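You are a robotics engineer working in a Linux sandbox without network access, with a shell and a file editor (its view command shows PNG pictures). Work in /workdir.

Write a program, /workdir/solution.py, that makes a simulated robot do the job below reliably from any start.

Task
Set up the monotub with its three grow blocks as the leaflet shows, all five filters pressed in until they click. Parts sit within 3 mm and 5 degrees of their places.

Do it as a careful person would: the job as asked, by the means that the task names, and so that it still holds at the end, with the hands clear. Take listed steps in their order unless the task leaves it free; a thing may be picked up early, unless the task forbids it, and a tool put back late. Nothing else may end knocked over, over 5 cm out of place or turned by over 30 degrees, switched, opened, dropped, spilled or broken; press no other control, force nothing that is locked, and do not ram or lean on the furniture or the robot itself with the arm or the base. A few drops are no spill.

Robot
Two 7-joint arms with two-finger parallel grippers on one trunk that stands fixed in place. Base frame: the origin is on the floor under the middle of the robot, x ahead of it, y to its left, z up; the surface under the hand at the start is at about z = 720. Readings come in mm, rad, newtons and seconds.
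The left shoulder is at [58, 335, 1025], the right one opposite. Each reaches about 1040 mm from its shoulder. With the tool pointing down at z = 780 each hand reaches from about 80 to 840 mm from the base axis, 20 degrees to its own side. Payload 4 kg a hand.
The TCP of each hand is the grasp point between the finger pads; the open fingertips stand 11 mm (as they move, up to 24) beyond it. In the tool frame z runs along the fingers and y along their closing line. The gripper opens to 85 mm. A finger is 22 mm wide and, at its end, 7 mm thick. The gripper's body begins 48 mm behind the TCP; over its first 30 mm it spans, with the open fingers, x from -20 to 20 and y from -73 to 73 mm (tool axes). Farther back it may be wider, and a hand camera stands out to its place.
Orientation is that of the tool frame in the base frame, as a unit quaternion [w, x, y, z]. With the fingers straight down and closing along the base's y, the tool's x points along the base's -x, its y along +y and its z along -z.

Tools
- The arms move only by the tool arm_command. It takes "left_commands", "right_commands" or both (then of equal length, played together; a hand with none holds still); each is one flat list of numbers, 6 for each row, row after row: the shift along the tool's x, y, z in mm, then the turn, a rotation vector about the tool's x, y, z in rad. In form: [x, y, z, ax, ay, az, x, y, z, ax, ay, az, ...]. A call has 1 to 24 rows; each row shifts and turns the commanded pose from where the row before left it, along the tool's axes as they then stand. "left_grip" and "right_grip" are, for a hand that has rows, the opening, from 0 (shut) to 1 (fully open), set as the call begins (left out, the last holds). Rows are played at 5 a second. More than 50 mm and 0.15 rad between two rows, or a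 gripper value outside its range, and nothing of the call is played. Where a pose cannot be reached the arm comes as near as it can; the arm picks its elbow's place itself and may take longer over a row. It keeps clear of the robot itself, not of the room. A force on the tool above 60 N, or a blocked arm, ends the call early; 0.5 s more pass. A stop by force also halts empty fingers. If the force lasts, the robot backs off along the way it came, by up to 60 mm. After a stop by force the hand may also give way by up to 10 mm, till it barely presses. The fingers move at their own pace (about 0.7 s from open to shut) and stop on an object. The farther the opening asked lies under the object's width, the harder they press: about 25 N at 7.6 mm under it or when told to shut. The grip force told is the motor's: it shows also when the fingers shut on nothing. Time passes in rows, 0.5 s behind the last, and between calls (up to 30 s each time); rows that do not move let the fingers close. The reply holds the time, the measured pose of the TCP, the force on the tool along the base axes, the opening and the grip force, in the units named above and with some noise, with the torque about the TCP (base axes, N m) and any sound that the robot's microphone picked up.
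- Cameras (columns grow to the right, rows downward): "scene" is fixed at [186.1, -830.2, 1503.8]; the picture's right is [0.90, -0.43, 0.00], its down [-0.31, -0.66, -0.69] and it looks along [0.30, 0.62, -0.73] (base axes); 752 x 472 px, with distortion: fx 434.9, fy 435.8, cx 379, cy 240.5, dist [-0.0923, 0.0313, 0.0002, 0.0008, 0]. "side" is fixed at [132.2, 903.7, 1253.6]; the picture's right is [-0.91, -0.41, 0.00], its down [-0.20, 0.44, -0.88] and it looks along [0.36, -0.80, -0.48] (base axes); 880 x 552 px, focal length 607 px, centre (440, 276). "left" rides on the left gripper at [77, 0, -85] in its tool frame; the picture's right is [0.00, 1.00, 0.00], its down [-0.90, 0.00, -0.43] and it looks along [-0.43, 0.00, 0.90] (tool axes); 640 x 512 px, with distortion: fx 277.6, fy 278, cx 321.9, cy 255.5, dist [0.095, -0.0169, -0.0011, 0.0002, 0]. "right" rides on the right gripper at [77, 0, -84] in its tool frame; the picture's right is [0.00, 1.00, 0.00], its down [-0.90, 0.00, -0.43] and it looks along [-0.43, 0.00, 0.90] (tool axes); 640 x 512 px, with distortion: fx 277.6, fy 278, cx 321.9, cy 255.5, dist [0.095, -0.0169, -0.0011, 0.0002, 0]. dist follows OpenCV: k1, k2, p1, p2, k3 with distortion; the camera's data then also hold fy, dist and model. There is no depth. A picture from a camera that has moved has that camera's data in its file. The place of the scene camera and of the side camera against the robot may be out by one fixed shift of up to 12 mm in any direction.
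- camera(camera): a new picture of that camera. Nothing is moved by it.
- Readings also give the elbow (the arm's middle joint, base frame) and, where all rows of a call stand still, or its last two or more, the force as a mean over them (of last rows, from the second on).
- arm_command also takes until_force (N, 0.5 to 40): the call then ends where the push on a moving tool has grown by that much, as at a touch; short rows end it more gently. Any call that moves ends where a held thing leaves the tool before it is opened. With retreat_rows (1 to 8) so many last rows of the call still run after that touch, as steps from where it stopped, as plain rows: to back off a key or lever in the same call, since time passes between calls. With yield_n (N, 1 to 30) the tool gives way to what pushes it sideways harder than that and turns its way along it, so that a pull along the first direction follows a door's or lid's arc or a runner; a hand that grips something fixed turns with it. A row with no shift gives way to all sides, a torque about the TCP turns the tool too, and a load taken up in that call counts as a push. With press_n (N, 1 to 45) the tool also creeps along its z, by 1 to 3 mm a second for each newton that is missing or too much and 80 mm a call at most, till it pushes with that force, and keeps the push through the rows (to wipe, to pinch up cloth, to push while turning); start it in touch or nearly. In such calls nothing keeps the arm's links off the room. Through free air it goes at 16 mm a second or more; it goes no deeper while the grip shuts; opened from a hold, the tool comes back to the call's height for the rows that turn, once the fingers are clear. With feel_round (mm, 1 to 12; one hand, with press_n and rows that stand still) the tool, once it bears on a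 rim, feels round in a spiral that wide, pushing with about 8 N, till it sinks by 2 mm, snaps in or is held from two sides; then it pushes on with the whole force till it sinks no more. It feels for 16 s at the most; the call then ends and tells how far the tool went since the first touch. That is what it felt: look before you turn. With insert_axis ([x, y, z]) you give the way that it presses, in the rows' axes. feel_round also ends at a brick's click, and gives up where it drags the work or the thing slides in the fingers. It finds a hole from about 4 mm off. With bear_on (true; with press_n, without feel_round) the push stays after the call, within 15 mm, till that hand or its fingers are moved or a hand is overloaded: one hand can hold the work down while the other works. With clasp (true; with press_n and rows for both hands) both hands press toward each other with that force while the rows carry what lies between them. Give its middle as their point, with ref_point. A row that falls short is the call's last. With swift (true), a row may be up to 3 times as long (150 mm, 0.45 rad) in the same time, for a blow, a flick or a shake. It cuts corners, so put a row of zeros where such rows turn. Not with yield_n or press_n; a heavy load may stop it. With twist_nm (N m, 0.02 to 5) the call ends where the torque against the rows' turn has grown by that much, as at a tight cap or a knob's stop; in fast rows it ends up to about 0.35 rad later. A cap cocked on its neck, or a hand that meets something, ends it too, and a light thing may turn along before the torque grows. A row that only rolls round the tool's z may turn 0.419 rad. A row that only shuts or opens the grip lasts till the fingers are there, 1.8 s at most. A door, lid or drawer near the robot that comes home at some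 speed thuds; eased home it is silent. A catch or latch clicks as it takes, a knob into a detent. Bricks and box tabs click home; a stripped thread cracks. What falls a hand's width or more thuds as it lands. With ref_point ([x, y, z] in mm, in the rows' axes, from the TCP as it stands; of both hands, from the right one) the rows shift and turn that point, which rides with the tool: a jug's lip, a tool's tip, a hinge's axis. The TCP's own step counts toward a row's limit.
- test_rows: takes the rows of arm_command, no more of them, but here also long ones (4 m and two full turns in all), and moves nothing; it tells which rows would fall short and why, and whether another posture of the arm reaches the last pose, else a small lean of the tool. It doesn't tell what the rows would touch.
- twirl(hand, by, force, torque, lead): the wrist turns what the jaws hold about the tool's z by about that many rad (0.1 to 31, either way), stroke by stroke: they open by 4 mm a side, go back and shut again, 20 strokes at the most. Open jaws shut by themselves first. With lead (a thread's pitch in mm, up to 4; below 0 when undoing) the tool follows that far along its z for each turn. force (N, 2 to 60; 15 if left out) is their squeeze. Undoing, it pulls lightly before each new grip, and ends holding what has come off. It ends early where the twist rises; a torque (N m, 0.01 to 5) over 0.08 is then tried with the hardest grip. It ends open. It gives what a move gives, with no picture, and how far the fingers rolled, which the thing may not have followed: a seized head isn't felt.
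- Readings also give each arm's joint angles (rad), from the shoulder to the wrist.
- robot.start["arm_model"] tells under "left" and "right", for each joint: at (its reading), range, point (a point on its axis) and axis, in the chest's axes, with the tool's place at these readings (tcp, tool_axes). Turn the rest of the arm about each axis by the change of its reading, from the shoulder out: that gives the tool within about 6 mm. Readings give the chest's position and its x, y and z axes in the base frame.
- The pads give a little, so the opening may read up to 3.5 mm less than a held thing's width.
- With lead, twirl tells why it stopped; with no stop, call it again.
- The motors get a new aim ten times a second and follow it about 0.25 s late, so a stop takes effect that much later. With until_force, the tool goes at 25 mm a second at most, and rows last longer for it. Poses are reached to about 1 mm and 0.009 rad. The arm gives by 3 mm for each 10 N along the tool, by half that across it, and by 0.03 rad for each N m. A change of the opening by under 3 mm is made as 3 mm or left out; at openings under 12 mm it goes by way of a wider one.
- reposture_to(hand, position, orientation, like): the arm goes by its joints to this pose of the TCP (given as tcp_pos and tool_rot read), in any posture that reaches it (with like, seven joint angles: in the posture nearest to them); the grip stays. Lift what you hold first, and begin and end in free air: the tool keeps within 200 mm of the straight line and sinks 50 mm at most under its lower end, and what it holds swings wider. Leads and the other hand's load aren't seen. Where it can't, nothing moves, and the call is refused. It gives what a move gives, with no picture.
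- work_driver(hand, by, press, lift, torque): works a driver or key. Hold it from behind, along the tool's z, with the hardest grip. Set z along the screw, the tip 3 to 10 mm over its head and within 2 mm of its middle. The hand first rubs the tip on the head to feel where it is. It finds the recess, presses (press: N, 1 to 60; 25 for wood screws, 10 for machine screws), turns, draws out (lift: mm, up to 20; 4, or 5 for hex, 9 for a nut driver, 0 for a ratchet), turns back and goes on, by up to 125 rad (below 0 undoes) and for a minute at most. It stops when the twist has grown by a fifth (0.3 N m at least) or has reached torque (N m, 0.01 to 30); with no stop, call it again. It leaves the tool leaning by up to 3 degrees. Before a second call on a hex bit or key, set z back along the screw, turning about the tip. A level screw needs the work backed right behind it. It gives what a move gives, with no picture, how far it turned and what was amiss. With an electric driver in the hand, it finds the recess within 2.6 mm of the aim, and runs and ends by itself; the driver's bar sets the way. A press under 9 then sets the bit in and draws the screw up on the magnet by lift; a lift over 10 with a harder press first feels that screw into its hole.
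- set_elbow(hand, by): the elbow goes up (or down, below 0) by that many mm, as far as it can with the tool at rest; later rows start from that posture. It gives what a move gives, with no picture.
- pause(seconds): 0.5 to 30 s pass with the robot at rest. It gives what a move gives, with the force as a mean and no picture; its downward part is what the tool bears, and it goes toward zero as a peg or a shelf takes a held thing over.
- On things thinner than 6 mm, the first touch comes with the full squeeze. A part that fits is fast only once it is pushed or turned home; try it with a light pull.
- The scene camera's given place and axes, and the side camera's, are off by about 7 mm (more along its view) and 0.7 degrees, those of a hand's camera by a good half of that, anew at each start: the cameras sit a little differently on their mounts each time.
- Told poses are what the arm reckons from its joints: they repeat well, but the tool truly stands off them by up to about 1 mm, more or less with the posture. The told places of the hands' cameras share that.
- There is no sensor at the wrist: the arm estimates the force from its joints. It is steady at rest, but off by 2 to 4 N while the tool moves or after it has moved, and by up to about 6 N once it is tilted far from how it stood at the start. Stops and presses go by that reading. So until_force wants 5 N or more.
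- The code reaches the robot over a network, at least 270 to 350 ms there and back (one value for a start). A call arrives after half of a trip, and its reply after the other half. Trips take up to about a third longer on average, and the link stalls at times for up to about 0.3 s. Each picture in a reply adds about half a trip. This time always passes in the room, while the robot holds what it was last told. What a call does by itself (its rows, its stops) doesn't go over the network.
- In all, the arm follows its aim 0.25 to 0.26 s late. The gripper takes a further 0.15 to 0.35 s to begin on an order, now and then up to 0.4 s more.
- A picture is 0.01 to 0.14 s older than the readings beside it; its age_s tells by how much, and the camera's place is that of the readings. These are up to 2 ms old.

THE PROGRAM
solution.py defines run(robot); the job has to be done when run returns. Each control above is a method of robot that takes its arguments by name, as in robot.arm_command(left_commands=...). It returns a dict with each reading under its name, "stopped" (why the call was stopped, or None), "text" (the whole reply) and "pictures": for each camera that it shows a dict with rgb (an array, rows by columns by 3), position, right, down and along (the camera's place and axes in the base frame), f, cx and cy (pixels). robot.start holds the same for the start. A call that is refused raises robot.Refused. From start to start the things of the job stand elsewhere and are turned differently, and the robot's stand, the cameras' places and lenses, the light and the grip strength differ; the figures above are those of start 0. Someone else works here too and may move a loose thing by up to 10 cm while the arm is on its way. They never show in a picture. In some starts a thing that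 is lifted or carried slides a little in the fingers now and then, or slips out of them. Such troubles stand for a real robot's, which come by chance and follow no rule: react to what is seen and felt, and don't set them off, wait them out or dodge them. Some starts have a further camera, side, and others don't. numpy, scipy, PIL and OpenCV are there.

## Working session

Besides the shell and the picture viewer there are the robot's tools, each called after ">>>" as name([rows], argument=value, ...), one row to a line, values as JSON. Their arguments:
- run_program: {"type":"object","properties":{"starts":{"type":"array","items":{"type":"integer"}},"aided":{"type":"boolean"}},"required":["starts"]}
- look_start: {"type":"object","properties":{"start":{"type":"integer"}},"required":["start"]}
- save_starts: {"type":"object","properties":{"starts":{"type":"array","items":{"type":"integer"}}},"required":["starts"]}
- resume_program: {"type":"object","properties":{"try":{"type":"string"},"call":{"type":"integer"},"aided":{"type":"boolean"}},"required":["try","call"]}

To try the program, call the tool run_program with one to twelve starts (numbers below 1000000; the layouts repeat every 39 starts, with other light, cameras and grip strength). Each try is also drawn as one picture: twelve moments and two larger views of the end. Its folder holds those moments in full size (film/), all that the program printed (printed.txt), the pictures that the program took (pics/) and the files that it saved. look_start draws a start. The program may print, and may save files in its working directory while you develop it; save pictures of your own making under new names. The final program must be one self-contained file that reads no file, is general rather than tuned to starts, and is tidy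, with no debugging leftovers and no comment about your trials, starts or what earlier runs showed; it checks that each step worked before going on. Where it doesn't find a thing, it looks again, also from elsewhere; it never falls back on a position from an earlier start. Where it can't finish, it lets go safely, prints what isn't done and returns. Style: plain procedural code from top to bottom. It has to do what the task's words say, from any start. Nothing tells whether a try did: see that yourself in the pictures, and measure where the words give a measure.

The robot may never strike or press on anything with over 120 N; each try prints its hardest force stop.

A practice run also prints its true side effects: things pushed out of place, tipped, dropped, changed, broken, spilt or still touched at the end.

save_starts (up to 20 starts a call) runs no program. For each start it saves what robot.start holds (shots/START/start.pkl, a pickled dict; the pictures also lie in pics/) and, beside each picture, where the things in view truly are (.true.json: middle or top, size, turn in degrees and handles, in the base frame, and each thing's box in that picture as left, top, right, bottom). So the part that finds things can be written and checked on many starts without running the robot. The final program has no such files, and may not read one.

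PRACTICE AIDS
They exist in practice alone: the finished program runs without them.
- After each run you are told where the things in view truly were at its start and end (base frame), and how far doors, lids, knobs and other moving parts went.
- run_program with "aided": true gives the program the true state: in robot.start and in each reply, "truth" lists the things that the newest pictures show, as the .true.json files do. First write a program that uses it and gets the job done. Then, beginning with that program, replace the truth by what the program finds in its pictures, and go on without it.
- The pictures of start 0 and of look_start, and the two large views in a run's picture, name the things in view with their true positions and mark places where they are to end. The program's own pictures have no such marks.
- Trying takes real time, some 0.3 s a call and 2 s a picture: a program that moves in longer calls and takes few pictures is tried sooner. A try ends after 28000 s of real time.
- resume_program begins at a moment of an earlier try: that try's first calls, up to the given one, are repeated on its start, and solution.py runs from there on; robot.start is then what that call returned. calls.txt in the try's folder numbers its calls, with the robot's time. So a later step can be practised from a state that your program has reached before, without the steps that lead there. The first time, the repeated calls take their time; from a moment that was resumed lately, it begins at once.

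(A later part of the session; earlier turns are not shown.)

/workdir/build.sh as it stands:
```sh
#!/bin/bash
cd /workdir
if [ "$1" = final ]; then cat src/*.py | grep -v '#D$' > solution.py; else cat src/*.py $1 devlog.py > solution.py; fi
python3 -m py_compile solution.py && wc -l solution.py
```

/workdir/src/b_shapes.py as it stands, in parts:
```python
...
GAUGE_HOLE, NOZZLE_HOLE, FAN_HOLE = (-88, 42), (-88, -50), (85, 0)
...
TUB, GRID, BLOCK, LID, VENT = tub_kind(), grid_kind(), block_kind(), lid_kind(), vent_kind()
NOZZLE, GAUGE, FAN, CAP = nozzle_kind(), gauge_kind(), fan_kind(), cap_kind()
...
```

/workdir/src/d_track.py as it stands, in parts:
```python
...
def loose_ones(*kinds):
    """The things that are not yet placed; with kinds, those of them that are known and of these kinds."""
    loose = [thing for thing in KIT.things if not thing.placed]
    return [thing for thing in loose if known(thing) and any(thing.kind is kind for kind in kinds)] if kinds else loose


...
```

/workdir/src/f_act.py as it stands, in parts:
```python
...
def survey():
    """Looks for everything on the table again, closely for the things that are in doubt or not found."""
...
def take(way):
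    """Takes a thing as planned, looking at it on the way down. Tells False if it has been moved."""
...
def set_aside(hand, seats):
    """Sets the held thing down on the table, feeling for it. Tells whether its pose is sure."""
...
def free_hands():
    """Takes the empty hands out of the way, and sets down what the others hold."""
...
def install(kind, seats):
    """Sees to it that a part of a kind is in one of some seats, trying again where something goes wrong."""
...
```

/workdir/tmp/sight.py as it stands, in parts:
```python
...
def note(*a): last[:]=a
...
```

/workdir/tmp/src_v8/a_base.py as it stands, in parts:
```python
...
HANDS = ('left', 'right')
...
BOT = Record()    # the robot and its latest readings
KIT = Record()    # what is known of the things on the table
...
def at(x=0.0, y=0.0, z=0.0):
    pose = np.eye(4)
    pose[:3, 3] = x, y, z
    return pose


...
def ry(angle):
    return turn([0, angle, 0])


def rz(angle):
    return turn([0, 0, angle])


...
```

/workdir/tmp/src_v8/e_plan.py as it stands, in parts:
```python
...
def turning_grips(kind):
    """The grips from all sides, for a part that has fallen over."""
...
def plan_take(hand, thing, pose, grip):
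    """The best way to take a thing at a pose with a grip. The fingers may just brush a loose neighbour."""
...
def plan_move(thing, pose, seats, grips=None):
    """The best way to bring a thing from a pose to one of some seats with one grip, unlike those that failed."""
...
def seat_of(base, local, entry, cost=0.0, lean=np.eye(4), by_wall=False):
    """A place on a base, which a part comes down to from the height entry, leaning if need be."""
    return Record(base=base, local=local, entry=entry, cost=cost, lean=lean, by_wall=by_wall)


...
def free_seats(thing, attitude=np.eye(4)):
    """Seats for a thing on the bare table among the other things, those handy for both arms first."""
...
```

>>> run_program(starts=[1,2,3,4,5,6], aided=true)

```text
start 1: the program ran to its end; ended at 1132 s after 368 calls; force stops 0; side effects: none; picture: runs/034_start1/film.png
truly, at the start (base frame, mm): monotub middle [450.0, -100.0, 785.0], turned -90.0 degrees; drain grid middle [779.0, 31.0, 740.0], turned -84.0 degrees; grow block middle [401.0, 495.0, 750.0], turned -104.0 degrees; grow block middle [673.0, 344.0, 750.0], turned -93.0 degrees; grow block middle [651.0, 470.0, 750.0], turned -119.0 degrees; monotub lid middle [626.0, -465.0, 740.0], turned -88.0 degrees; humidity gauge middle [661.0, -181.0, 733.0], turned 91.0 degrees; mist nozzle middle [374.0, -613.0, 742.0], turned -33.0 degrees; air fan middle [447.0, -712.0, 732.0], turned -120.0 degrees; vent filter middle [402.0, 123.0, 738.0], turned -42.0 degrees; vent filter middle [521.0, 90.0, 738.0], turned -12.0 degrees; vent filter middle [368.0, -366.0, 738.0], turned -20.0 degrees; vent filter middle [480.0, -326.0, 738.0], turned -37.0 degrees; fan filter middle [437.0, -481.0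, 729.0], turned -168.0 degrees; leaflet middle [880.0, -408.0, 853.0], turned -88.0 degrees
truly, at the end (base frame, mm): monotub middle [450.0, -100.0, 785.0], turned -90.0 degrees; drain grid middle [779.0, 31.0, 740.0], turned -84.0 degrees; grow block middle [401.0, 495.0, 750.0], turned -104.0 degrees; grow block middle [673.0, 344.0, 750.0], turned -93.0 degrees; grow block middle [651.0, 470.0, 750.0], turned -119.0 degrees; monotub lid middle [450.0, -99.0, 860.0], turned -90.0 degrees; humidity gauge middle [492.0, -11.0, 859.0], turned 119.0 degrees; mist nozzle middle [400.0, -11.0, 867.0], turned -13.0 degrees; air fan middle [450.0, -184.0, 866.0], turned -1.0 degrees; vent filter middle [402.0, 123.0, 738.0], turned -42.0 degrees; vent filter middle [521.0, 90.0, 738.0], turned -12.0 degrees; vent filter middle [368.0, -366.0, 738.0], turned -20.0 degrees; vent filter middle [480.0, -326.0, 738.0], turned -37.0 degrees; fan filter middle [450.0, -184.0, 881.0], turned 11.0 degrees
Looking again, as there is no room to set the humidity gauge down.
Not in place: drain grid, grow block, grow block, grow block, vent filter, vent filter, vent filter, vent filter.
cpu 518.1 calls 368

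start 2: the program ran to its end; ended at 790 s after 284 calls; force stops 0; side effects: none; picture: runs/034_start2/film.png
truly, at the start (base frame, mm): monotub middle [592.0, 101.0, 785.0], turned 3.0 degrees; drain grid middle [905.0, 401.0, 740.0], turned -107.0 degrees; grow block middle [532.0, 549.0, 750.0], turned -93.0 degrees; grow block middle [514.0, 689.0, 750.0], turned 86.0 degrees; grow block middle [545.0, 457.0, 750.0], turned 89.0 degrees; monotub lid middle [730.0, -213.0, 740.0], turned 95.0 degrees; humidity gauge middle [462.0, -334.0, 733.0], turned -179.0 degrees; mist nozzle middle [577.0, -484.0, 742.0], turned -159.0 degrees; air fan middle [646.0, -520.0, 732.0], turned -13.0 degrees; vent filter middle [518.0, 344.0, 738.0], turned -34.0 degrees; vent filter middle [609.0, 308.0, 738.0], turned -1.0 degrees; vent filter middle [495.0, -106.0, 738.0], turned -60.0 degrees; vent filter middle [558.0, -177.0, 738.0], turned -54.0 degrees; fan filter middle [536.0, -290.0, 729.0], turned 80.0 degrees
truly, at the end (base frame, mm): monotub middle [592.0, 101.0, 785.0], turned 3.0 degrees; drain grid middle [905.0, 401.0, 740.0], turned -107.0 degrees; grow block middle [532.0, 549.0, 750.0], turned -93.0 degrees; grow block middle [514.0, 689.0, 750.0], turned 86.0 degrees; grow block middle [545.0, 457.0, 750.0], turned 89.0 degrees; monotub lid middle [593.0, 100.0, 860.0], turned -177.0 degrees; humidity gauge middle [682.0, 62.0, 859.0], turned -82.0 degrees; air fan middle [507.0, 95.0, 866.0], turned 93.0 degrees; vent filter middle [518.0, 344.0, 738.0], turned -34.0 degrees; vent filter middle [609.0, 308.0, 738.0], turned -1.0 degrees; vent filter middle [495.0, -106.0, 738.0], turned -60.0 degrees; vent filter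 middle [558.0, -177.0, 738.0], turned -54.0 degrees; fan filter middle [507.0, 95.0, 881.0], turned 131.0 degrees
Not in place: drain grid, grow block, grow block, grow block, vent filter, vent filter, vent filter, vent filter.
cpu 271.8 calls 284

start 3: the program ran to its end; ended at 929 s after 329 calls; force stops 0; side effects: none; picture: runs/034_start3/film.png
truly, at the start (base frame, mm): monotub middle [602.0, -98.0, 785.0], turned -161.0 degrees; drain grid middle [765.0, 297.0, 740.0], turned 107.0 degrees; grow block middle [525.0, 556.0, 750.0], turned -17.0 degrees; grow block middle [521.0, 356.0, 750.0], turned -1.0 degrees; grow block middle [390.0, 348.0, 750.0], turned 2.0 degrees; monotub lid middle [674.0, -428.0, 740.0], turned -93.0 degrees; humidity gauge middle [484.0, -408.0, 733.0], turned 69.0 degrees; mist nozzle middle [488.0, -610.0, 742.0], turned -167.0 degrees; air fan middle [436.0, -513.0, 732.0], turned -96.0 degrees; vent filter middle [573.0, 130.0, 738.0], turned -29.0 degrees; vent filter middle [412.0, 109.0, 738.0], turned -41.0 degrees; vent filter middle [473.0, -335.0, 738.0], turned -36.0 degrees; vent filter middle [518.0, -287.0, 738.0], turned -33.0 degrees; fan filter middle [381.0, -346.0, 729.0], turned 78.0 degrees
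truly, at the end (base frame, mm): monotub middle [602.0, -98.0, 785.0], turned -161.0 degrees; drain grid middle [765.0, 297.0, 740.0], turned 107.0 degrees; grow block middle [525.0, 556.0, 750.0], turned -17.0 degrees; grow block middle [521.0, 356.0, 750.0], turned -1.0 degrees; grow block middle [390.0, 348.0, 750.0], turned 2.0 degrees; monotub lid middle [603.0, -97.0, 860.0], turned 19.0 degrees; humidity gauge middle [506.0, -87.0, 859.0], turned 113.0 degrees; mist nozzle middle [536.0, -174.0, 867.0], turned -179.0 degrees; air fan middle [683.0, -69.0, 866.0], turned -70.0 degrees; vent filter middle [573.0, 130.0, 738.0], turned -29.0 degrees; vent filter middle [412.0, 109.0, 738.0], turned -41.0 degrees; vent filter middle [473.0, -335.0, 738.0], turned -36.0 degrees; vent filter middle [518.0, -287.0, 738.0], turned -33.0 degrees; fan filter middle [683.0, -69.0, 881.0], turned 170.0 degrees
Not in place: drain grid, grow block, grow block, grow block, vent filter, vent filter, vent filter, vent filter.
cpu 410.0 calls 329

start 4: the program ran to its end; ended at 1062 s after 364 calls; force stops 0; side effects: none; picture: runs/034_start4/film.png
truly, at the start (base frame, mm): monotub middle [459.0, -216.0, 785.0], turned 82.0 degrees; drain grid middle [687.0, 139.0, 740.0], turned 120.0 degrees; grow block middle [446.0, 306.0, 750.0], turned -97.0 degrees; grow block middle [505.0, 413.0, 750.0], turned 79.0 degrees; grow block middle [414.0, 185.0, 750.0], turned 143.0 degrees; monotub lid middle [634.0, -566.0, 740.0], turned -88.0 degrees; humidity gauge middle [706.0, -299.0, 733.0], turned 160.0 degrees; mist nozzle middle [459.0, -505.0, 742.0], turned -110.0 degrees; air fan middle [471.0, -766.0, 732.0], turned -166.0 degrees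; vent filter middle [389.0, 58.0, 738.0], turned -42.0 degrees; vent filter middle [393.0, -11.0, 738.0], turned -39.0 degrees; vent filter middle [422.0, -410.0, 738.0], turned -23.0 degrees; vent filter middle [486.0, -442.0, 738.0], turned -19.0 degrees; fan filter middle [328.0, -429.0, 729.0], turned -7.0 degrees
truly, at the end (base frame, mm): monotub middle [459.0, -216.0, 785.0], turned 82.0 degrees; drain grid middle [687.0, 139.0, 740.0], turned 120.0 degrees; grow block middle [446.0, 306.0, 750.0], turned -97.0 degrees; grow block middle [505.0, 413.0, 750.0], turned 79.0 degrees; grow block middle [414.0, 185.0, 750.0], turned 143.0 degrees; monotub lid middle [458.0, -214.0, 860.0], turned -98.0 degrees; humidity gauge middle [512.0, -133.0, 859.0], turned -138.0 degrees; mist nozzle middle [420.0, -120.0, 867.0], turned -103.0 degrees; air fan middle [447.0, -299.0, 866.0], turned 83.0 degrees; vent filter middle [389.0, 58.0, 738.0], turned -42.0 degrees; vent filter middle [393.0, -11.0, 738.0], turned -39.0 degrees; vent filter middle [422.0, -410.0, 738.0], turned -23.0 degrees; vent filter middle [486.0, -442.0, 738.0], turned -19.0 degrees; fan filter middle [447.0, -299.0, 881.0], turned -45.0 degrees
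Not in place: drain grid, grow block, grow block, grow block, vent filter, vent filter, vent filter, vent filter.
cpu 469.9 calls 364

start 5: the program ran to its end; ended at 929 s after 318 calls; force stops 0; side effects: none; picture: runs/034_start5/film.png
truly, at the start (base frame, mm): monotub middle [546.0, -52.0, 785.0], turned 163.0 degrees; drain grid middle [614.0, 277.0, 740.0], turned -11.0 degrees; grow block middle [433.0, 553.0, 750.0], turned -91.0 degrees; grow block middle [343.0, 400.0, 750.0], turned -167.0 degrees; grow block middle [355.0, 250.0, 750.0], turned -65.0 degrees; monotub lid middle [583.0, -450.0, 740.0], turned -90.0 degrees; humidity gauge middle [442.0, -662.0, 733.0], turned -155.0 degrees; mist nozzle middle [310.0, -544.0, 742.0], turned -63.0 degrees; air fan middle [384.0, -556.0, 732.0], turned -70.0 degrees; vent filter middle [294.0, 137.0, 738.0], turned -21.0 degrees; vent filter middle [328.0, 24.0, 738.0], turned -13.0 degrees; vent filter middle [346.0, -387.0, 738.0], turned -34.0 degrees; vent filter middle [474.0, -261.0, 738.0], turned -45.0 degrees; fan filter middle [312.0, -465.0, 729.0], turned -6.0 degrees; leaflet middle [826.0, -448.0, 853.0], turned -87.0 degrees
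truly, at the end (base frame, mm): monotub middle [546.0, -52.0, 785.0], turned 163.0 degrees; drain grid middle [614.0, 277.0, 740.0], turned -11.0 degrees; grow block middle [433.0, 553.0, 750.0], turned -91.0 degrees; grow block middle [343.0, 400.0, 750.0], turned -167.0 degrees; grow block middle [355.0, 250.0, 750.0], turned -65.0 degrees; monotub lid middle [547.0, -51.0, 860.0], turned -16.0 degrees; humidity gauge middle [475.0, 14.0, 859.0], turned 48.0 degrees; mist nozzle middle [449.0, -74.0, 867.0], turned -167.0 degrees; air fan middle [629.0, -75.0, 866.0], turned -17.0 degrees; vent filter middle [294.0, 137.0, 738.0], turned -21.0 degrees; vent filter middle [328.0, 24.0, 738.0], turned -13.0 degrees; vent filter middle [346.0, -387.0, 738.0], turned -34.0 degrees; vent filter middle [474.0, -261.0, 738.0], turned -45.0 degrees; fan filter middle [629.0, -75.0, 881.0], turned 6.0 degrees
Not in place: drain grid, grow block, grow block, grow block, vent filter, vent filter, vent filter, vent filter.
cpu 350.4 calls 318

start 6: the program ran to its end; ended at 822 s after 288 calls; force stops 0; side effects: none; picture: runs/034_start6/film.png
truly, at the start (base frame, mm): monotub middle [550.0, 50.0, 785.0], turned -90.0 degrees; drain grid middle [789.0, 407.0, 740.0], turned 117.0 degrees; grow block middle [504.0, 639.0, 750.0], turned -158.0 degrees; grow block middle [522.0, 511.0, 750.0], turned -90.0 degrees; grow block middle [514.0, 414.0, 750.0], turned -76.0 degrees; monotub lid middle [731.0, -269.0, 740.0], turned -91.0 degrees; humidity gauge middle [747.0, -20.0, 733.0], turned -6.0 degrees; mist nozzle middle [455.0, -135.0, 742.0], turned 141.0 degrees; air fan middle [524.0, -309.0, 732.0], turned -145.0 degrees;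 vent filter middle [485.0, 329.0, 738.0], turned -3.0 degrees; vent filter middle [556.0, 313.0, 738.0], turned -47.0 degrees; vent filter middle [517.0, -232.0, 738.0], turned -17.0 degrees; vent filter middle [527.0, -167.0, 738.0], turned -14.0 degrees; fan filter middle [437.0, -259.0, 729.0], turned 67.0 degrees
truly, at the end (base frame, mm): monotub middle [550.0, 50.0, 785.0], turned -90.0 degrees; drain grid middle [789.0, 407.0, 740.0], turned 117.0 degrees; grow block middle [504.0, 639.0, 750.0], turned -158.0 degrees; grow block middle [522.0, 511.0, 750.0], turned -90.0 degrees; grow block middle [514.0, 414.0, 750.0], turned -76.0 degrees; monotub lid middle [551.0, 52.0, 860.0], turned -90.0 degrees; humidity gauge middle [593.0, 140.0, 859.0], turned -160.0 degrees; mist nozzle middle [501.0, 140.0, 867.0], turned 157.0 degrees; air fan middle [550.0, -32.0, 866.0], turned 0.0 degrees; vent filter middle [485.0, 329.0, 738.0], turned -3.0 degrees; vent filter middle [556.0, 313.0, 738.0], turned -47.0 degrees; vent filter middle [517.0, -232.0, 738.0], turned -17.0 degrees; vent filter middle [527.0, -167.0, 738.0], turned -14.0 degrees; fan filter middle [550.0, -32.0, 881.0], turned -127.0 degrees
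Not in place: drain grid, grow block, grow block, grow block, vent filter, vent filter, vent filter, vent filter.
cpu 324.0 calls 288
```

```bash
cd /workdir; for s in 1 2 3 4 5 6; do echo == $s; grep -E "TOPPLE|EXAMINED|SETBACK|aside|HEARD|take" runs/034_start$s/log.txt | cut -c1-110 | sed 's/ t[0-9]* / /' | grep -v "take" ; done
```

```text
== 1
36 TOPPLE mist nozzle 90
46 aside (609.0 -20.9 734.8 | 60.0 90.0 0.0) [-61.  41.   0.] 8.7
56 TOPPLE humidity gauge 90
65 aside (593.0 160.0 745.0 | -180.0 90.0 0.0) [-179.   45.    0.] 15.9
76 TOPPLE fan 90
85 aside (706.0 -210.4 745.0 | -120.0 90.0 0.0) [-241.   45.   -1.] 14.0
95 TOPPLE fan filter 90
104 aside (451.9 -395.3 744.9 | 150.0 -90.0 0.0) [-210.  -46.    0.] 15.6
113 TOPPLED
134 EXAMINED mist nozzle (609.6 -22.4 735.1 | 88.0 34.2 28.7) 0.82
143 EXAMINED humidity gauge (591.3 156.9 744.9 | -164.2 -89.8 164.8) 0.85
152 EXAMINED fan (705.3 -209.8 745.2 | -89.5 0.4 30.3) 0.83
160 EXAMINED fan filter (451.6 -396.1 745.0 | 90.3 60.5 59.6) 0.76
170 aside (620.0 0.0 720.0 | 0.0 0.0 105.0) [-256.  -50.    2.] 39.1
209 SETBACK there is no room to set the humidity gauge down
209 aside (613.5 11.3 745.0 | 60.0 90.0 0.0) [-60.  42.   0.] 22.5
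238 EXAMINED humidity gauge (612.1 7.4 744.2 | 91.3 30.0 30.7) 0.86
249 aside (620.0 0.0 720.0 | 0.0 0.0 105.0) [-255.  -44.   -0.] 24.8
289 aside (620.0 -40.0 720.0 | 0.0 0.0 120.0) [-239.  -45.   -1.] 30.2
321 aside (620.0 0.0 720.0 | 0.0 0.0 -75.0) [-75.  45.  -0.] 27.3
== 2
35 TOPPLE mist nozzle 90
41 TOPPLE humidity gauge 90
53 SETBACK the humidity gauge is not as it was
57 TOPPLE fan 90
66 aside (786.0 -149.6 745.0 | 120.0 90.0 0.0) [-120.   45.    0.] 13.7
76 TOPPLE fan filter 90
85 aside (584.7 -311.9 744.9 | 120.0 90.0 0.0) [-120.   43.    0.] 10.2
95 TOPPLED
119 EXAMINED mist nozzle (644.3 -440.0 720.0 | 0.0 0.0 -1.1) 0.94
129 EXAMINED humidity gauge (461.9 -334.9 720.0 | 0.0 0.0 -6.1) 0.98
135 EXAMINED fan (786.2 -149.8 744.6 | 89.7 0.0 -30.2) 0.85
143 EXAMINED fan filter (594.6 -319.0 744.6 | 89.2 -25.8 -29.7) 0.78
193 aside (580.0 -80.0 720.0 | 0.0 0.0 120.0) [-240.  -46.    0.] 30.0
228 aside (580.0 -80.0 720.0 | 0.0 0.0 120.0) [-240.  -45.   -0.] 27.0
== 3
39 TOPPLE mist nozzle 90
50 aside (620.0 -338.0 734.8 | 90.0 -90.0 0.0) [-270.  -45.   -0.] 14.3
59 TOPPLE humidity gauge 90
68 SETBACK the humidity gauge is not as it was
72 TOPPLE fan 90
81 aside (706.0 -349.6 745.0 | 120.0 90.0 0.0) [-120.   45.   -0.] 13.2
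91 TOPPLE fan filter 90
100 aside (428.1 -515.3 744.9 | 150.0 90.0 0.0) [-150.   47.    0.] 17.5
110 TOPPLED
134 EXAMINED mist nozzle (619.9 -337.5 735.7 | 92.0 0.5 -0.1) 0.81
145 EXAMINED humidity gauge (483.3 -407.6 720.0 | 0.0 0.0 5.5) 0.98
153 EXAMINED fan (705.7 -349.7 744.9 | 90.2 -0.4 -30.4) 0.82
162 EXAMINED fan filter (421.8 -505.5 745.2 | 89.1 -59.5 -59.5) 0.81
171 aside (380.0 0.0 720.0 | 0.0 0.0 165.0) [-194.   43.    1.] 19.9
225 aside (420.0 0.0 720.0 | 0.0 0.0 -60.0) [-60. -46.   0.] 30.2
268 aside (420.0 0.0 720.0 | 0.0 0.0 165.0) [-195.   45.    0.] 23.5
== 4
37 TOPPLE mist nozzle 90
48 aside (799.1 -171.0 734.8 | -150.0 90.0 0.0) [-210.   41.    0.] 7.5
58 TOPPLE humidity gauge 90
67 aside (620.0 -347.0 745.0 | 90.0 -90.0 0.0) [-270.  -45.    0.] 13.7
76 TOPPLE fan 90
85 aside (380.0 -508.0 745.0 | 90.0 -90.0 0.0) [-270.  -48.   -0.] 20.9
95 TOPPLE fan filter 90
105 aside (700.0 -70.6 744.9 | 90.0 90.0 0.0) [-90.  46.   0.] 15.0
115 TOPPLED
136 EXAMINED mist nozzle (801.3 -163.2 734.2 | -90.1 -58.5 59.6) 0.79
144 EXAMINED humidity gauge (621.1 -346.8 744.4 | 90.2 0.9 0.1) 0.91
152 EXAMINED fan (379.9 -531.6 744.9 | -89.9 -0.1 -0.7) 0.81
160 EXAMINED fan filter (704.6 -71.5 745.1 | 89.8 3.5 -0.8) 0.81
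169 aside (460.0 0.0 720.0 | 0.0 0.0 165.0) [-15. -48.  -0.] 31.7
204 aside (500.0 0.0 720.0 | 0.0 0.0 150.0) [-210.   44.    0.] 25.2
239 aside (505.8 10.0 744.1 | 0.0 75.0 -120.0) [-120.   -0.   -0.] 11.1
271 EXAMINED fan (491.2 -14.1 745.0 | -90.2 0.5 -29.9) 0.69
280 aside (500.0 0.0 720.0 | 0.0 0.0 90.0) [90. 43. -0.] 23.5
319 aside (500.0 0.0 720.0 | 0.0 0.0 150.0) [-210.   45.    0.] 24.4
== 5
40 TOPPLE mist nozzle 90
50 aside (551.0 -340.9 734.8 | 60.0 -90.0 0.0) [-120.   41.   -0.] 7.6
59 TOPPLE humidity gauge 90
68 aside (666.5 -348.7 745.0 | 120.0 90.0 0.0) [-119.   45.   -0.] 13.5
77 TOPPLE fan 90
86 aside (666.0 -269.6 745.0 | 120.0 90.0 0.0) [-120.   45.    0.] 14.7
95 TOPPLE fan filter 90
104 SETBACK the fan filter is not as it was
108 TOPPLED
132 EXAMINED mist nozzle (550.5 -341.3 734.3 | 90.1 -28.7 -29.9) 0.89
149 EXAMINED humidity gauge (670.1 -350.1 745.3 | 90.8 -30.3 -30.7) 0.87
158 EXAMINED fan (666.3 -270.0 745.4 | 89.9 -0.4 -29.9) 0.85
167 EXAMINED fan filter (312.6 -465.0 720.0 | 0.0 0.0 1.8) 0.98
176 aside (340.0 -40.0 720.0 | 0.0 0.0 -75.0) [-75. -48.   0.] 30.3
211 aside (340.0 -40.0 720.0 | 0.0 0.0 105.0) [-75. -46.   0.] 24.6
247 aside (340.0 -40.0 720.0 | 0.0 0.0 -60.0) [-60. -46.   0.] 28.5
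== 6
34 TOPPLE mist nozzle 90
44 aside (660.0 -298.0 734.8 | 90.0 -90.0 0.0) [-270.  -45.    0.] 14.4
54 TOPPLE humidity gauge 90
63 aside (740.0 -147.0 745.0 | 90.0 -90.0 0.0) [-270.  -45.   -0.] 13.8
73 TOPPLE fan 90
82 aside (586.0 -330.4 745.0 | -120.0 90.0 0.0) [-240.   45.    0.] 13.7
91 TOPPLE fan filter 90
100 SETBACK the fan filter is not as it was
104 TOPPLED
125 EXAMINED mist nozzle (661.0 -300.2 734.8 | 88.9 4.1 -0.6) 0.77
133 EXAMINED humidity gauge (747.2 -110.3 720.0 | 0.0 0.0 -2.3) 0.99
144 EXAMINED fan (585.8 -330.2 744.7 | -89.7 -0.4 30.1) 0.73
152 EXAMINED fan filter (436.7 -259.9 720.0 | 0.0 0.0 -0.4) 0.96
161 aside (460.0 -160.0 720.0 | 0.0 0.0 -90.0) [-90.  46.   1.] 29.0
219 aside (620.0 -160.0 720.0 | 0.0 0.0 90.0) [-270.  -45.   -0.] 31.9
```

```bash
cd /workdir; export OPENBLAS_NUM_THREADS=1; cat > tmp/exp_edge.py <<'E'

def assemble():
    KIT.top = install(LID, [seat_of(KIT.tub, at(z=120) @ rz(yaw), 18) for yaw in (0, 180)])
    seed = int(abs(BOT.robot.start['left_tcp_pos'][1]) * 10)
    for leans in ((90, -90), (180,)):
      for k, kind in enumerate((GAUGE, FAN, CAP)):
        if not loose_ones(kind): continue
        thing = loose_ones(kind)[0]
        try:
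            grips = [g for g in turning_grips(kind) if any(plan_take(h, thing, thing.pose, g) for h in HANDS)]
            for lean in leans:
                seats = list(islice(free_seats(thing, ry(lean)), 400))
                seats = [seats[i] for i in np.random.default_rng(seed + k).permutation(len(seats))[:60]]
                for s in seats: s.cost = 0
                way = plan_move(thing, thing.pose, seats, grips)
                if way: break
            note('TOPPLE', kind.name, way and lean)
            if way and take(way):
                set_aside(way.hand, [way.put.seat])
                free_hands()
        except Setback:
            free_hands()
        thing.doubtful = True
      survey()
    note('TOPPLED')
    install(GAUGE, [seat_of(KIT.top, at(*GAUGE_HOLE, 6), 22)])
    fan = install(FAN, [seat_of(KIT.top, at(*FAN_HOLE, 14), 18)])
    install(CAP, [seat_of(fan, at(z=18), 16)])
E
./build.sh tmp/exp_edge.py
```

```text
2066 solution.py
```

>>> run_program(starts=[1,4,7,8], aided=true)

```text
start 1: the program ran to its end; ended at 1376 s after 454 calls; force stops 0; side effects: none; picture: runs/035_start1/film.png
truly, at the start (base frame, mm): monotub middle [450.0, -100.0, 785.0], turned -90.0 degrees; drain grid middle [779.0, 31.0, 740.0], turned -84.0 degrees; grow block middle [401.0, 495.0, 750.0], turned -104.0 degrees; grow block middle [673.0, 344.0, 750.0], turned -93.0 degrees; grow block middle [651.0, 470.0, 750.0], turned -119.0 degrees; monotub lid middle [626.0, -465.0, 740.0], turned -88.0 degrees; humidity gauge middle [661.0, -181.0, 733.0], turned 91.0 degrees; mist nozzle middle [374.0, -613.0, 742.0], turned -33.0 degrees; air fan middle [447.0, -712.0, 732.0], turned -120.0 degrees; vent filter middle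 [402.0, 123.0, 738.0], turned -42.0 degrees; vent filter middle [521.0, 90.0, 738.0], turned -12.0 degrees; vent filter middle [368.0, -366.0, 738.0], turned -20.0 degrees; vent filter middle [480.0, -326.0, 738.0], turned -37.0 degrees; fan filter middle [437.0, -481.0, 729.0], turned -168.0 degrees; leaflet middle [880.0, -408.0, 853.0], turned -88.0 degrees
truly, at the end (base frame, mm): monotub middle [450.0, -100.0, 785.0], turned -90.0 degrees; drain grid middle [779.0, 31.0, 740.0], turned -84.0 degrees; grow block middle [401.0, 495.0, 750.0], turned -104.0 degrees; grow block middle [673.0, 344.0, 750.0], turned -93.0 degrees; grow block middle [651.0, 470.0, 750.0], turned -119.0 degrees; monotub lid middle [450.0, -100.0, 860.0], turned -90.0 degrees; humidity gauge middle [493.0, -12.0, 859.0], turned -105.0 degrees; mist nozzle middle [374.0, -613.0, 742.0], turned -33.0 degrees; air fan middle [450.0, -185.0, 866.0], turned 0.0 degrees; vent filter middle [420.0, 93.0, 738.0], turned 81.0 degrees; vent filter middle [521.0, 90.0, 738.0], turned -12.0 degrees; vent filter middle [368.0, -366.0, 738.0], turned -20.0 degrees; vent filter middle [480.0, -326.0, 738.0], turned -37.0 degrees; fan filter middle [450.0, -185.0, 881.0], turned -132.0 degrees
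Looking again, as the humidity gauge is not as it was.
Looking again, as the fan slipped out of the fingers.
Looking again, as the fan slipped out of the fingers.
Not in place: drain grid, grow block, grow block, grow block, vent filter, vent filter, vent filter, vent filter, mist nozzle.
cpu 528.8 calls 454

start 4: the program ran to its end; ended at 1537 s after 526 calls; force stops 0; side effects: none; picture: runs/035_start4/film.png
truly, at the start (base frame, mm): monotub middle [459.0, -216.0, 785.0], turned 82.0 degrees; drain grid middle [687.0, 139.0, 740.0], turned 120.0 degrees; grow block middle [446.0, 306.0, 750.0], turned -97.0 degrees; grow block middle [505.0, 413.0, 750.0], turned 79.0 degrees; grow block middle [414.0, 185.0, 750.0], turned 143.0 degrees; monotub lid middle [634.0, -566.0, 740.0], turned -88.0 degrees; humidity gauge middle [706.0, -299.0, 733.0], turned 160.0 degrees; mist nozzle middle [459.0, -505.0, 742.0], turned -110.0 degrees; air fan middle [471.0, -766.0, 732.0], turned -166.0 degrees; vent filter middle [389.0, 58.0, 738.0], turned -42.0 degrees; vent filter middle [393.0, -11.0, 738.0], turned -39.0 degrees; vent filter middle [422.0, -410.0, 738.0], turned -23.0 degrees; vent filter middle [486.0, -442.0, 738.0], turned -19.0 degrees; fan filter middle [328.0, -429.0, 729.0], turned -7.0 degrees
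truly, at the end (base frame, mm): monotub middle [459.0, -216.0, 785.0], turned 82.0 degrees; drain grid middle [687.0, 139.0, 740.0], turned 120.0 degrees; grow block middle [446.0, 306.0, 750.0], turned -97.0 degrees; grow block middle [505.0, 413.0, 750.0], turned 79.0 degrees; grow block middle [414.0, 185.0, 750.0], turned 143.0 degrees; monotub lid middle [458.0, -218.0, 860.0], turned -98.0 degrees; humidity gauge middle [512.0, -137.0, 859.0], turned 55.0 degrees; mist nozzle middle [459.0, -505.0, 742.0], turned -110.0 degrees; air fan middle [445.0, -302.0, 866.0], turned 82.0 degrees; vent filter middle [389.0, 58.0, 738.0], turned -42.0 degrees; vent filter middle [393.0, -11.0, 738.0], turned -39.0 degrees; vent filter middle [422.0, -410.0, 738.0], turned -23.0 degrees; vent filter middle [486.0, -442.0, 738.0], turned -19.0 degrees; fan filter middle [446.0, -302.0, 887.0], turned -171.0 degrees
Looking again, as the humidity gauge is not as it was.
Looking again, as no fan is found that can be brought to its place.
Looking again, as the fan filter does not go into its place.
Looking again, as there is no room to set the fan filter down.
Looking again, as there is no room to set the fan filter down.
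Looking again, as there is no room to set the fan filter down.
Looking again, as there is no room to set the fan filter down.
Looking again, as there is no room to set the fan filter down.
Looking again, as there is no room to set the fan filter down.
Looking again, as there is no room to set the fan filter down.
Looking again, as there is no room to set the fan filter down.
Looking again, as there is no room to set the fan filter down.
Looking again, as there is no room to set the fan filter down.
Stopping, as the fan filter could not be put in its place.
Not in place: drain grid, grow block, grow block, grow block, vent filter, vent filter, vent filter, vent filter, mist nozzle, fan filter.
cpu 652.4 calls 526

start 7: the program ran to its end; ended at 1010 s after 339 calls; force stops 0; side effects: none; picture: runs/035_start7/film.png
truly, at the start (base frame, mm): monotub middle [488.0, -102.0, 785.0], turned 116.0 degrees; drain grid middle [639.0, 295.0, 740.0], turned 133.0 degrees; grow block middle [372.0, 427.0, 750.0], turned -91.0 degrees; grow block middle [359.0, 316.0, 750.0], turned -96.0 degrees; grow block middle [366.0, 222.0, 750.0], turned -90.0 degrees; monotub lid middle [578.0, -446.0, 740.0], turned -89.0 degrees; humidity gauge middle [442.0, -717.0, 733.0], turned -45.0 degrees; mist nozzle middle [314.0, -307.0, 742.0], turned -86.0 degrees; air fan middle [405.0, -493.0, 732.0], turned 75.0 degrees; vent filter middle [326.0, 132.0, 738.0], turned -43.0 degrees; vent filter middle [419.0, 123.0, 738.0], turned -21.0 degrees; vent filter middle [354.0, -375.0, 738.0], turned -31.0 degrees; vent filter middle [411.0, -318.0, 738.0], turned -58.0 degrees; fan filter middle [302.0, -448.0, 729.0], turned -60.0 degrees; leaflet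 middle [835.0, -383.0, 853.0], turned -92.0 degrees
truly, at the end (base frame, mm): monotub middle [488.0, -102.0, 785.0], turned 116.0 degrees; drain grid middle [639.0, 295.0, 740.0], turned 133.0 degrees; grow block middle [372.0, 427.0, 750.0], turned -91.0 degrees; grow block middle [359.0, 316.0, 750.0], turned -96.0 degrees; grow block middle [366.0, 222.0, 750.0], turned -90.0 degrees; monotub lid middle [488.0, -101.0, 860.0], turned -64.0 degrees; humidity gauge middle [487.0, -4.0, 859.0], turned 28.0 degrees; mist nozzle middle [314.0, -307.0, 742.0], turned -86.0 degrees; air fan middle [526.0, -178.0, 866.0], turned 117.0 degrees; vent filter middle [326.0, 132.0, 738.0], turned -43.0 degrees; vent filter middle [419.0, 123.0, 738.0], turned -21.0 degrees; vent filter middle [354.0, -375.0, 738.0], turned -31.0 degrees; vent filter middle [411.0, -318.0, 738.0], turned -58.0 degrees; fan filter middle [526.0, -178.0, 881.0], turned 39.0 degrees
Not in place: drain grid, grow block, grow block, grow block, vent filter, vent filter, vent filter, vent filter, mist nozzle.
cpu 446.7 calls 339

start 8: the program ran to its end; ended at 1961 s after 637 calls; force stops 0; side effects: none; picture: runs/035_start8/film.png
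truly, at the start (base frame, mm): monotub middle [594.0, 55.0, 785.0], turned -138.0 degrees; drain grid middle [716.0, 473.0, 740.0], turned -128.0 degrees; grow block middle [444.0, 627.0, 750.0], turned 48.0 degrees; grow block middle [430.0, 488.0, 750.0], turned -106.0 degrees; grow block middle [368.0, 379.0, 750.0], turned -86.0 degrees; monotub lid middle [661.0, -298.0, 740.0], turned -88.0 degrees; humidity gauge middle [374.0, -324.0, 733.0], turned -131.0 degrees; mist nozzle middle [464.0, -572.0, 742.0], turned -159.0 degrees; air fan middle [362.0, -490.0, 732.0], turned -166.0 degrees; vent filter middle [386.0, 283.0, 738.0], turned -44.0 degrees; vent filter middle [486.0, 271.0, 738.0], turned -14.0 degrees; vent filter middle [386.0, -218.0, 738.0], turned -3.0 degrees; vent filter middle [492.0, -175.0, 738.0], turned -54.0 degrees; fan filter middle [362.0, -114.0, 729.0], turned -30.0 degrees
truly, at the end (base frame, mm): monotub middle [594.0, 55.0, 785.0], turned -138.0 degrees; drain grid middle [716.0, 473.0, 740.0], turned -128.0 degrees; grow block middle [444.0, 627.0, 750.0], turned 48.0 degrees; grow block middle [430.0, 488.0, 750.0], turned -106.0 degrees; grow block middle [368.0, 379.0, 750.0], turned -86.0 degrees; monotub lid middle [593.0, 54.0, 860.0], turned -139.0 degrees; humidity gauge middle [159.0, -81.0, 68.0], turned -47.0 degrees; mist nozzle middle [464.0, -572.0, 742.0], turned -159.0 degrees; air fan middle [580.0, -200.0, 745.0], turned -90.0 degrees; vent filter middle [386.0, 283.0, 738.0], turned -44.0 degrees; vent filter middle [486.0, 271.0, 738.0], turned -14.0 degrees; vent filter middle [386.0, -218.0, 738.0], turned -3.0 degrees; vent filter middle [492.0, -175.0, 738.0], turned -54.0 degrees; fan filter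 middle [698.0, -82.0, 745.0], turned 1.0 degrees
Looking again, as no humidity gauge is found that can be brought to its place.
Looking again, as no humidity gauge is found that can be brought to its place.
Looking again, as no humidity gauge is found that can be brought to its place.
Looking again, as no humidity gauge is found that can be brought to its place.
Looking again, as no humidity gauge is found that can be brought to its place.
Looking again, as no humidity gauge is found that can be brought to its place.
Looking again, as no humidity gauge is found that can be brought to its place.
Looking again, as no humidity gauge is found that can be brought to its place.
Looking again, as no humidity gauge is found that can be brought to its place.
Looking again, as no humidity gauge is found that can be brought to its place.
Looking again, as no humidity gauge is found that can be brought to its place.
Looking again, as no humidity gauge is found that can be brought to its place.
Stopping, as the humidity gauge could not be put in its place.
Not in place: drain grid, grow block, grow block, grow block, vent filter, vent filter, vent filter, vent filter, mist nozzle, humidity gauge, fan, fan filter.
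cpu 864.2 calls 637
```

```bash
cd /workdir; for s in 1 4 7 8; do echo == $s; grep -E "TOPPLE|EXAMINED|SETBACK|aside|HEARD|SITS" runs/035_start$s/log.txt | cut -c1-110 | sed 's/ t[0-9]* / /' ; done
```

```text
== 1
38 SITS lid (-0.0 -0.7 0.3 | -0.1 -0.1 -0.1) 0.98 360
38 TOPPLE humidity gauge 90
48 aside (613.5 -68.7 745.0 | 120.0 -90.0 0.0) [-240.  -44.    0.] 13.1
58 TOPPLE fan 90
67 aside (534.0 210.4 745.0 | 60.0 90.0 0.0) [-60.  45.   0.] 16.2
79 TOPPLE fan filter 90
88 aside (584.7 -311.9 744.9 | 120.0 90.0 0.0) [-120.   44.   -0.] 11.5
119 EXAMINED humidity gauge (613.4 -69.5 744.9 | 90.4 33.7 30.7) 0.83
128 EXAMINED fan (534.3 210.4 744.8 | 89.8 0.4 30.0) 0.7
137 EXAMINED fan filter (594.3 -319.7 744.0 | 90.5 -30.0 -30.5) 0.79
137 TOPPLE humidity gauge None
137 TOPPLE fan 180
152 SETBACK there is no room to set the fan down
152 aside (380.0 212.0 745.0 | 90.0 90.0 0.0) [90. 27.  0.] 12.5
157 TOPPLE fan filter 180
172 SETBACK there is no room to set the fan filter down
172 aside (624.7 -8.1 744.9 | -120.0 90.0 0.0) [-240.  -43.   -0.] 23.6
204 EXAMINED humidity gauge (614.0 -69.3 744.2 | 90.4 29.2 29.9) 0.84
213 EXAMINED fan (380.5 226.0 745.0 | 90.2 -0.5 0.3) 0.78
222 EXAMINED fan filter (635.2 -27.3 720.0 | 0.0 0.0 -0.1) 0.95
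222 TOPPLED
229 SETBACK the humidity gauge is not as it was
259 EXAMINED humidity gauge (614.1 -69.2 744.6 | 90.1 29.7 30.4) 0.8
270 aside (620.0 -120.0 720.0 | 0.0 0.0 120.0) [-240.  -45.    0.] 28.5
294 SITS humidity gauge (-0.2 0.1 0.3 | -0.1 0.4 -0.3) 0.95 84
304 aside (380.0 200.0 720.0 | 0.0 0.0 -150.0) [210.  59.  -0.] 71.1
305 SETBACK the fan slipped out of the fingers
332 EXAMINED fan (399.1 152.1 744.4 | -179.9 -0.7 133.6) 0.72
341 aside (370.0 194.2 744.1 | 0.0 -75.0 -150.0) [211.  38.  -0.] 19.5
342 SETBACK the fan slipped out of the fingers
378 EXAMINED fan (414.0 142.7 744.4 | 46.1 89.5 89.6) 0.72
387 aside (380.0 160.0 720.0 | 0.0 0.0 90.0) [91. 45.  1.] 28.7
414 SITS fan (0.4 -0.4 -0.0 | -0.3 -1.0 -0.1) 0.84 101
448 SITS fan filter (-0.1 0.1 -0.2 | -0.2 -0.6 -0.4) 0.95 84
== 4
35 SITS lid (-0.1 -0.2 0.4 | -0.1 -0.0 0.2) 0.98 361
35 TOPPLE humidity gauge 90
45 aside (746.5 -211.3 745.0 | -60.0 -90.0 0.0) [-60. -45.   0.] 13.4
55 TOPPLE fan 90
64 aside (700.0 -268.0 745.0 | 90.0 -90.0 0.0) [-270.  -49.    0.] 21.5
74 TOPPLE fan filter 90
84 aside (788.1 -44.7 744.9 | -150.0 90.0 0.0) [-210.   46.    0.] 15.3
123 EXAMINED humidity gauge (742.7 -213.8 744.2 | -90.8 -30.8 31.0) 0.84
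131 EXAMINED fan (700.3 -267.0 745.1 | 90.0 -0.1 -0.8) 0.84
139 EXAMINED fan filter (785.6 -46.2 744.5 | -89.7 -60.8 60.1) 0.78
139 TOPPLE humidity gauge None
139 TOPPLE fan 180
148 aside (740.0 -360.0 744.0 | 180.0 0.0 -60.0) [-240.   41.    0.] 7.0
158 TOPPLE fan filter None
179 EXAMINED humidity gauge (742.5 -213.7 744.5 | -90.4 -30.0 31.0) 0.87
187 EXAMINED fan (739.2 -359.4 743.9 | -179.8 -1.0 120.0) 0.92
195 EXAMINED fan filter (785.6 -46.3 744.0 | -89.9 -63.9 60.4) 0.75
195 TOPPLED
205 SETBACK the humidity gauge is not as it was
239 EXAMINED humidity gauge (742.5 -213.9 744.8 | -90.3 -29.9 30.6) 0.82
250 aside (460.0 0.0 720.0 | 0.0 0.0 -150.0) [210. -45.  -0.] 24.8
282 SITS humidity gauge (-0.7 0.4 1.0 | 0.5 0.8 0.6) 0.91 88
292 aside (530.0 5.8 744.1 | 0.0 -75.0 150.0) [-210.   61.    0.] 71.9
343 SETBACK no fan is found that can be brought to its place
369 EXAMINED fan (537.0 2.0 743.6 | 69.8 89.6 39.5) 0.71
378 aside (500.0 11.6 744.1 | 0.0 75.0 -90.0) [90. 30. -0.] 11.1
408 EXAMINED fan (500.0 -19.1 745.3 | -90.0 -0.6 -0.1) 0.82
418 aside (460.0 40.0 720.0 | 0.0 0.0 -150.0) [210. -45.  -0.] 27.1
444 SITS fan (0.2 0.0 -0.1 | -0.2 -1.4 0.1) 0.79 101
453 aside (460.0 40.0 720.0 | 0.0 0.0 150.0) [-210.  -44.   -1.] 25.9
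521 SETBACK the fan filter does not go into its place
521 SETBACK there is no room to set the fan filter down
521 SETBACK there is no room to set the fan filter down
521 SETBACK there is no room to set the fan filter down
521 SETBACK there is no room to set the fan filter down
521 SETBACK there is no room to set the fan filter down
521 SETBACK there is no room to set the fan filter down
521 SETBACK there is no room to set the fan filter down
521 SETBACK there is no room to set the fan filter down
521 SETBACK there is no room to set the fan filter down
521 SETBACK there is no room to set the fan filter down
521 SETBACK there is no room to set the fan filter down
== 7
37 SITS lid (-0.6 0.2 1.0 | 0.1 -0.1 0.4) 0.99 361
37 TOPPLE humidity gauge 90
49 aside (500.0 -387.0 745.0 | 90.0 -90.0 0.0) [-270.  -45.    0.] 14.1
58 TOPPLE fan 90
66 SETBACK the fan slipped out of the fingers
70 TOPPLE fan filter 90
79 aside (700.0 9.4 744.9 | 90.0 90.0 0.0) [-90.  46.  -0.] 16.7
115 EXAMINED humidity gauge (502.3 -387.9 744.4 | 90.0 -5.4 -0.2) 0.9
124 EXAMINED fan (404.0 -489.0 720.0 | 0.0 0.0 -15.7) 0.84
133 EXAMINED fan filter (697.3 10.4 745.4 | 89.6 1.8 0.6) 0.8
133 TOPPLE humidity gauge None
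133 TOPPLE fan None
133 TOPPLE fan filter 180
142 aside (500.0 200.0 738.8 | 180.0 0.0 -45.0) [135. -45.  -0.] 17.8
175 EXAMINED humidity gauge (502.1 -387.8 744.9 | 90.3 -6.3 -0.0) 0.89
184 EXAMINED fan (404.1 -489.1 720.0 | 0.0 0.0 -15.7) 0.79
193 EXAMINED fan filter (499.1 200.1 738.9 | 179.0 0.8 74.7) 0.62
193 TOPPLED
203 aside (340.0 40.0 720.0 | 0.0 0.0 -15.0) [-195.   44.   -0.] 22.5
230 SITS humidity gauge (0.4 0.4 0.4 | 0.1 0.5 -0.1) 0.95 84
252 SITS fan (-0.3 0.3 0.2 | 0.3 0.8 0.3) 0.87 101
262 aside (330.9 -160.0 742.8 | 0.0 -75.0 180.0) [180.  61.   0.] 73.6
295 EXAMINED fan filter (315.4 -162.4 720.0 | 0.0 0.0 -0.5) 0.97
333 SITS fan filter (0.4 -0.5 0.2 | 0.1 0.6 0.1) 0.95 84
== 8
35 SITS lid (-0.1 0.7 0.5 | 0.1 0.0 -0.3) 0.98 351
35 TOPPLE humidity gauge 90
45 aside (506.5 -331.3 745.0 | -120.0 90.0 0.0) [-240.   42.    0.] 8.6
54 TOPPLE fan 90
63 aside (580.0 -188.0 745.0 | 90.0 90.0 0.0) [-90.  45.   0.] 14.1
73 TOPPLE fan filter 90
83 aside (700.0 -70.6 744.9 | 90.0 90.0 0.0) [-91.  46.  -0.] 16.0
118 EXAMINED humidity gauge (504.5 -330.9 744.2 | -90.9 -30.3 30.5) 0.85
126 EXAMINED fan (579.8 -188.0 744.9 | 90.0 -0.5 0.1) 0.78
134 EXAMINED fan filter (698.6 -73.0 744.5 | 89.8 6.0 1.7) 0.85
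134 TOPPLE humidity gauge 180
143 SETBACK there is no room to set the humidity gauge down
143 aside (328.7 6.5 745.0 | 30.0 90.0 0.0) [-30. -40.  -0.] 15.0
148 HEARD thud
149 TOPPLE fan None
149 TOPPLE fan filter None
191 EXAMINED humidity gauge (688.9 65.9 844.0 | -119.6 -7.8 12.9) 0.57
200 EXAMINED fan (579.9 -188.0 744.4 | 89.8 -0.2 0.1) 0.8
208 EXAMINED fan filter (698.4 -73.1 745.0 | 89.8 5.5 1.6) 0.83
208 TOPPLED
208 SETBACK no humidity gauge is found that can be brought to its place
250 EXAMINED humidity gauge (617.3 207.7 737.7 | 90.6 45.8 49.2) 0.63
250 SETBACK no humidity gauge is found that can be brought to its place
293 EXAMINED humidity gauge (617.4 207.8 736.3 | 87.9 45.8 46.9) 0.64
293 SETBACK no humidity gauge is found that can be brought to its place
319 EXAMINED humidity gauge (687.5 65.1 845.4 | -122.4 -1.9 4.9) 0.63
319 SETBACK no humidity gauge is found that can be brought to its place
354 EXAMINED humidity gauge (523.1 10.5 847.6 | 130.8 23.2 46.0) 0.66
354 SETBACK no humidity gauge is found that can be brought to its place
398 SETBACK no humidity gauge is found that can be brought to its place
432 EXAMINED humidity gauge (450.9 32.3 720.0 | 0.0 0.0 -6.9) 0.51
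432 SETBACK no humidity gauge is found that can be brought to its place
474 SETBACK no humidity gauge is found that can be brought to its place
507 EXAMINED humidity gauge (467.6 -27.5 745.9 | -75.4 44.0 -37.3) 0.81
507 SETBACK no humidity gauge is found that can be brought to its place
541 EXAMINED humidity gauge (434.2 48.2 743.8 | 88.2 45.0 41.6) 0.63
541 SETBACK no humidity gauge is found that can be brought to its place
585 SETBACK no humidity gauge is found that can be brought to its place
631 SETBACK no humidity gauge is found that can be brought to its place
```

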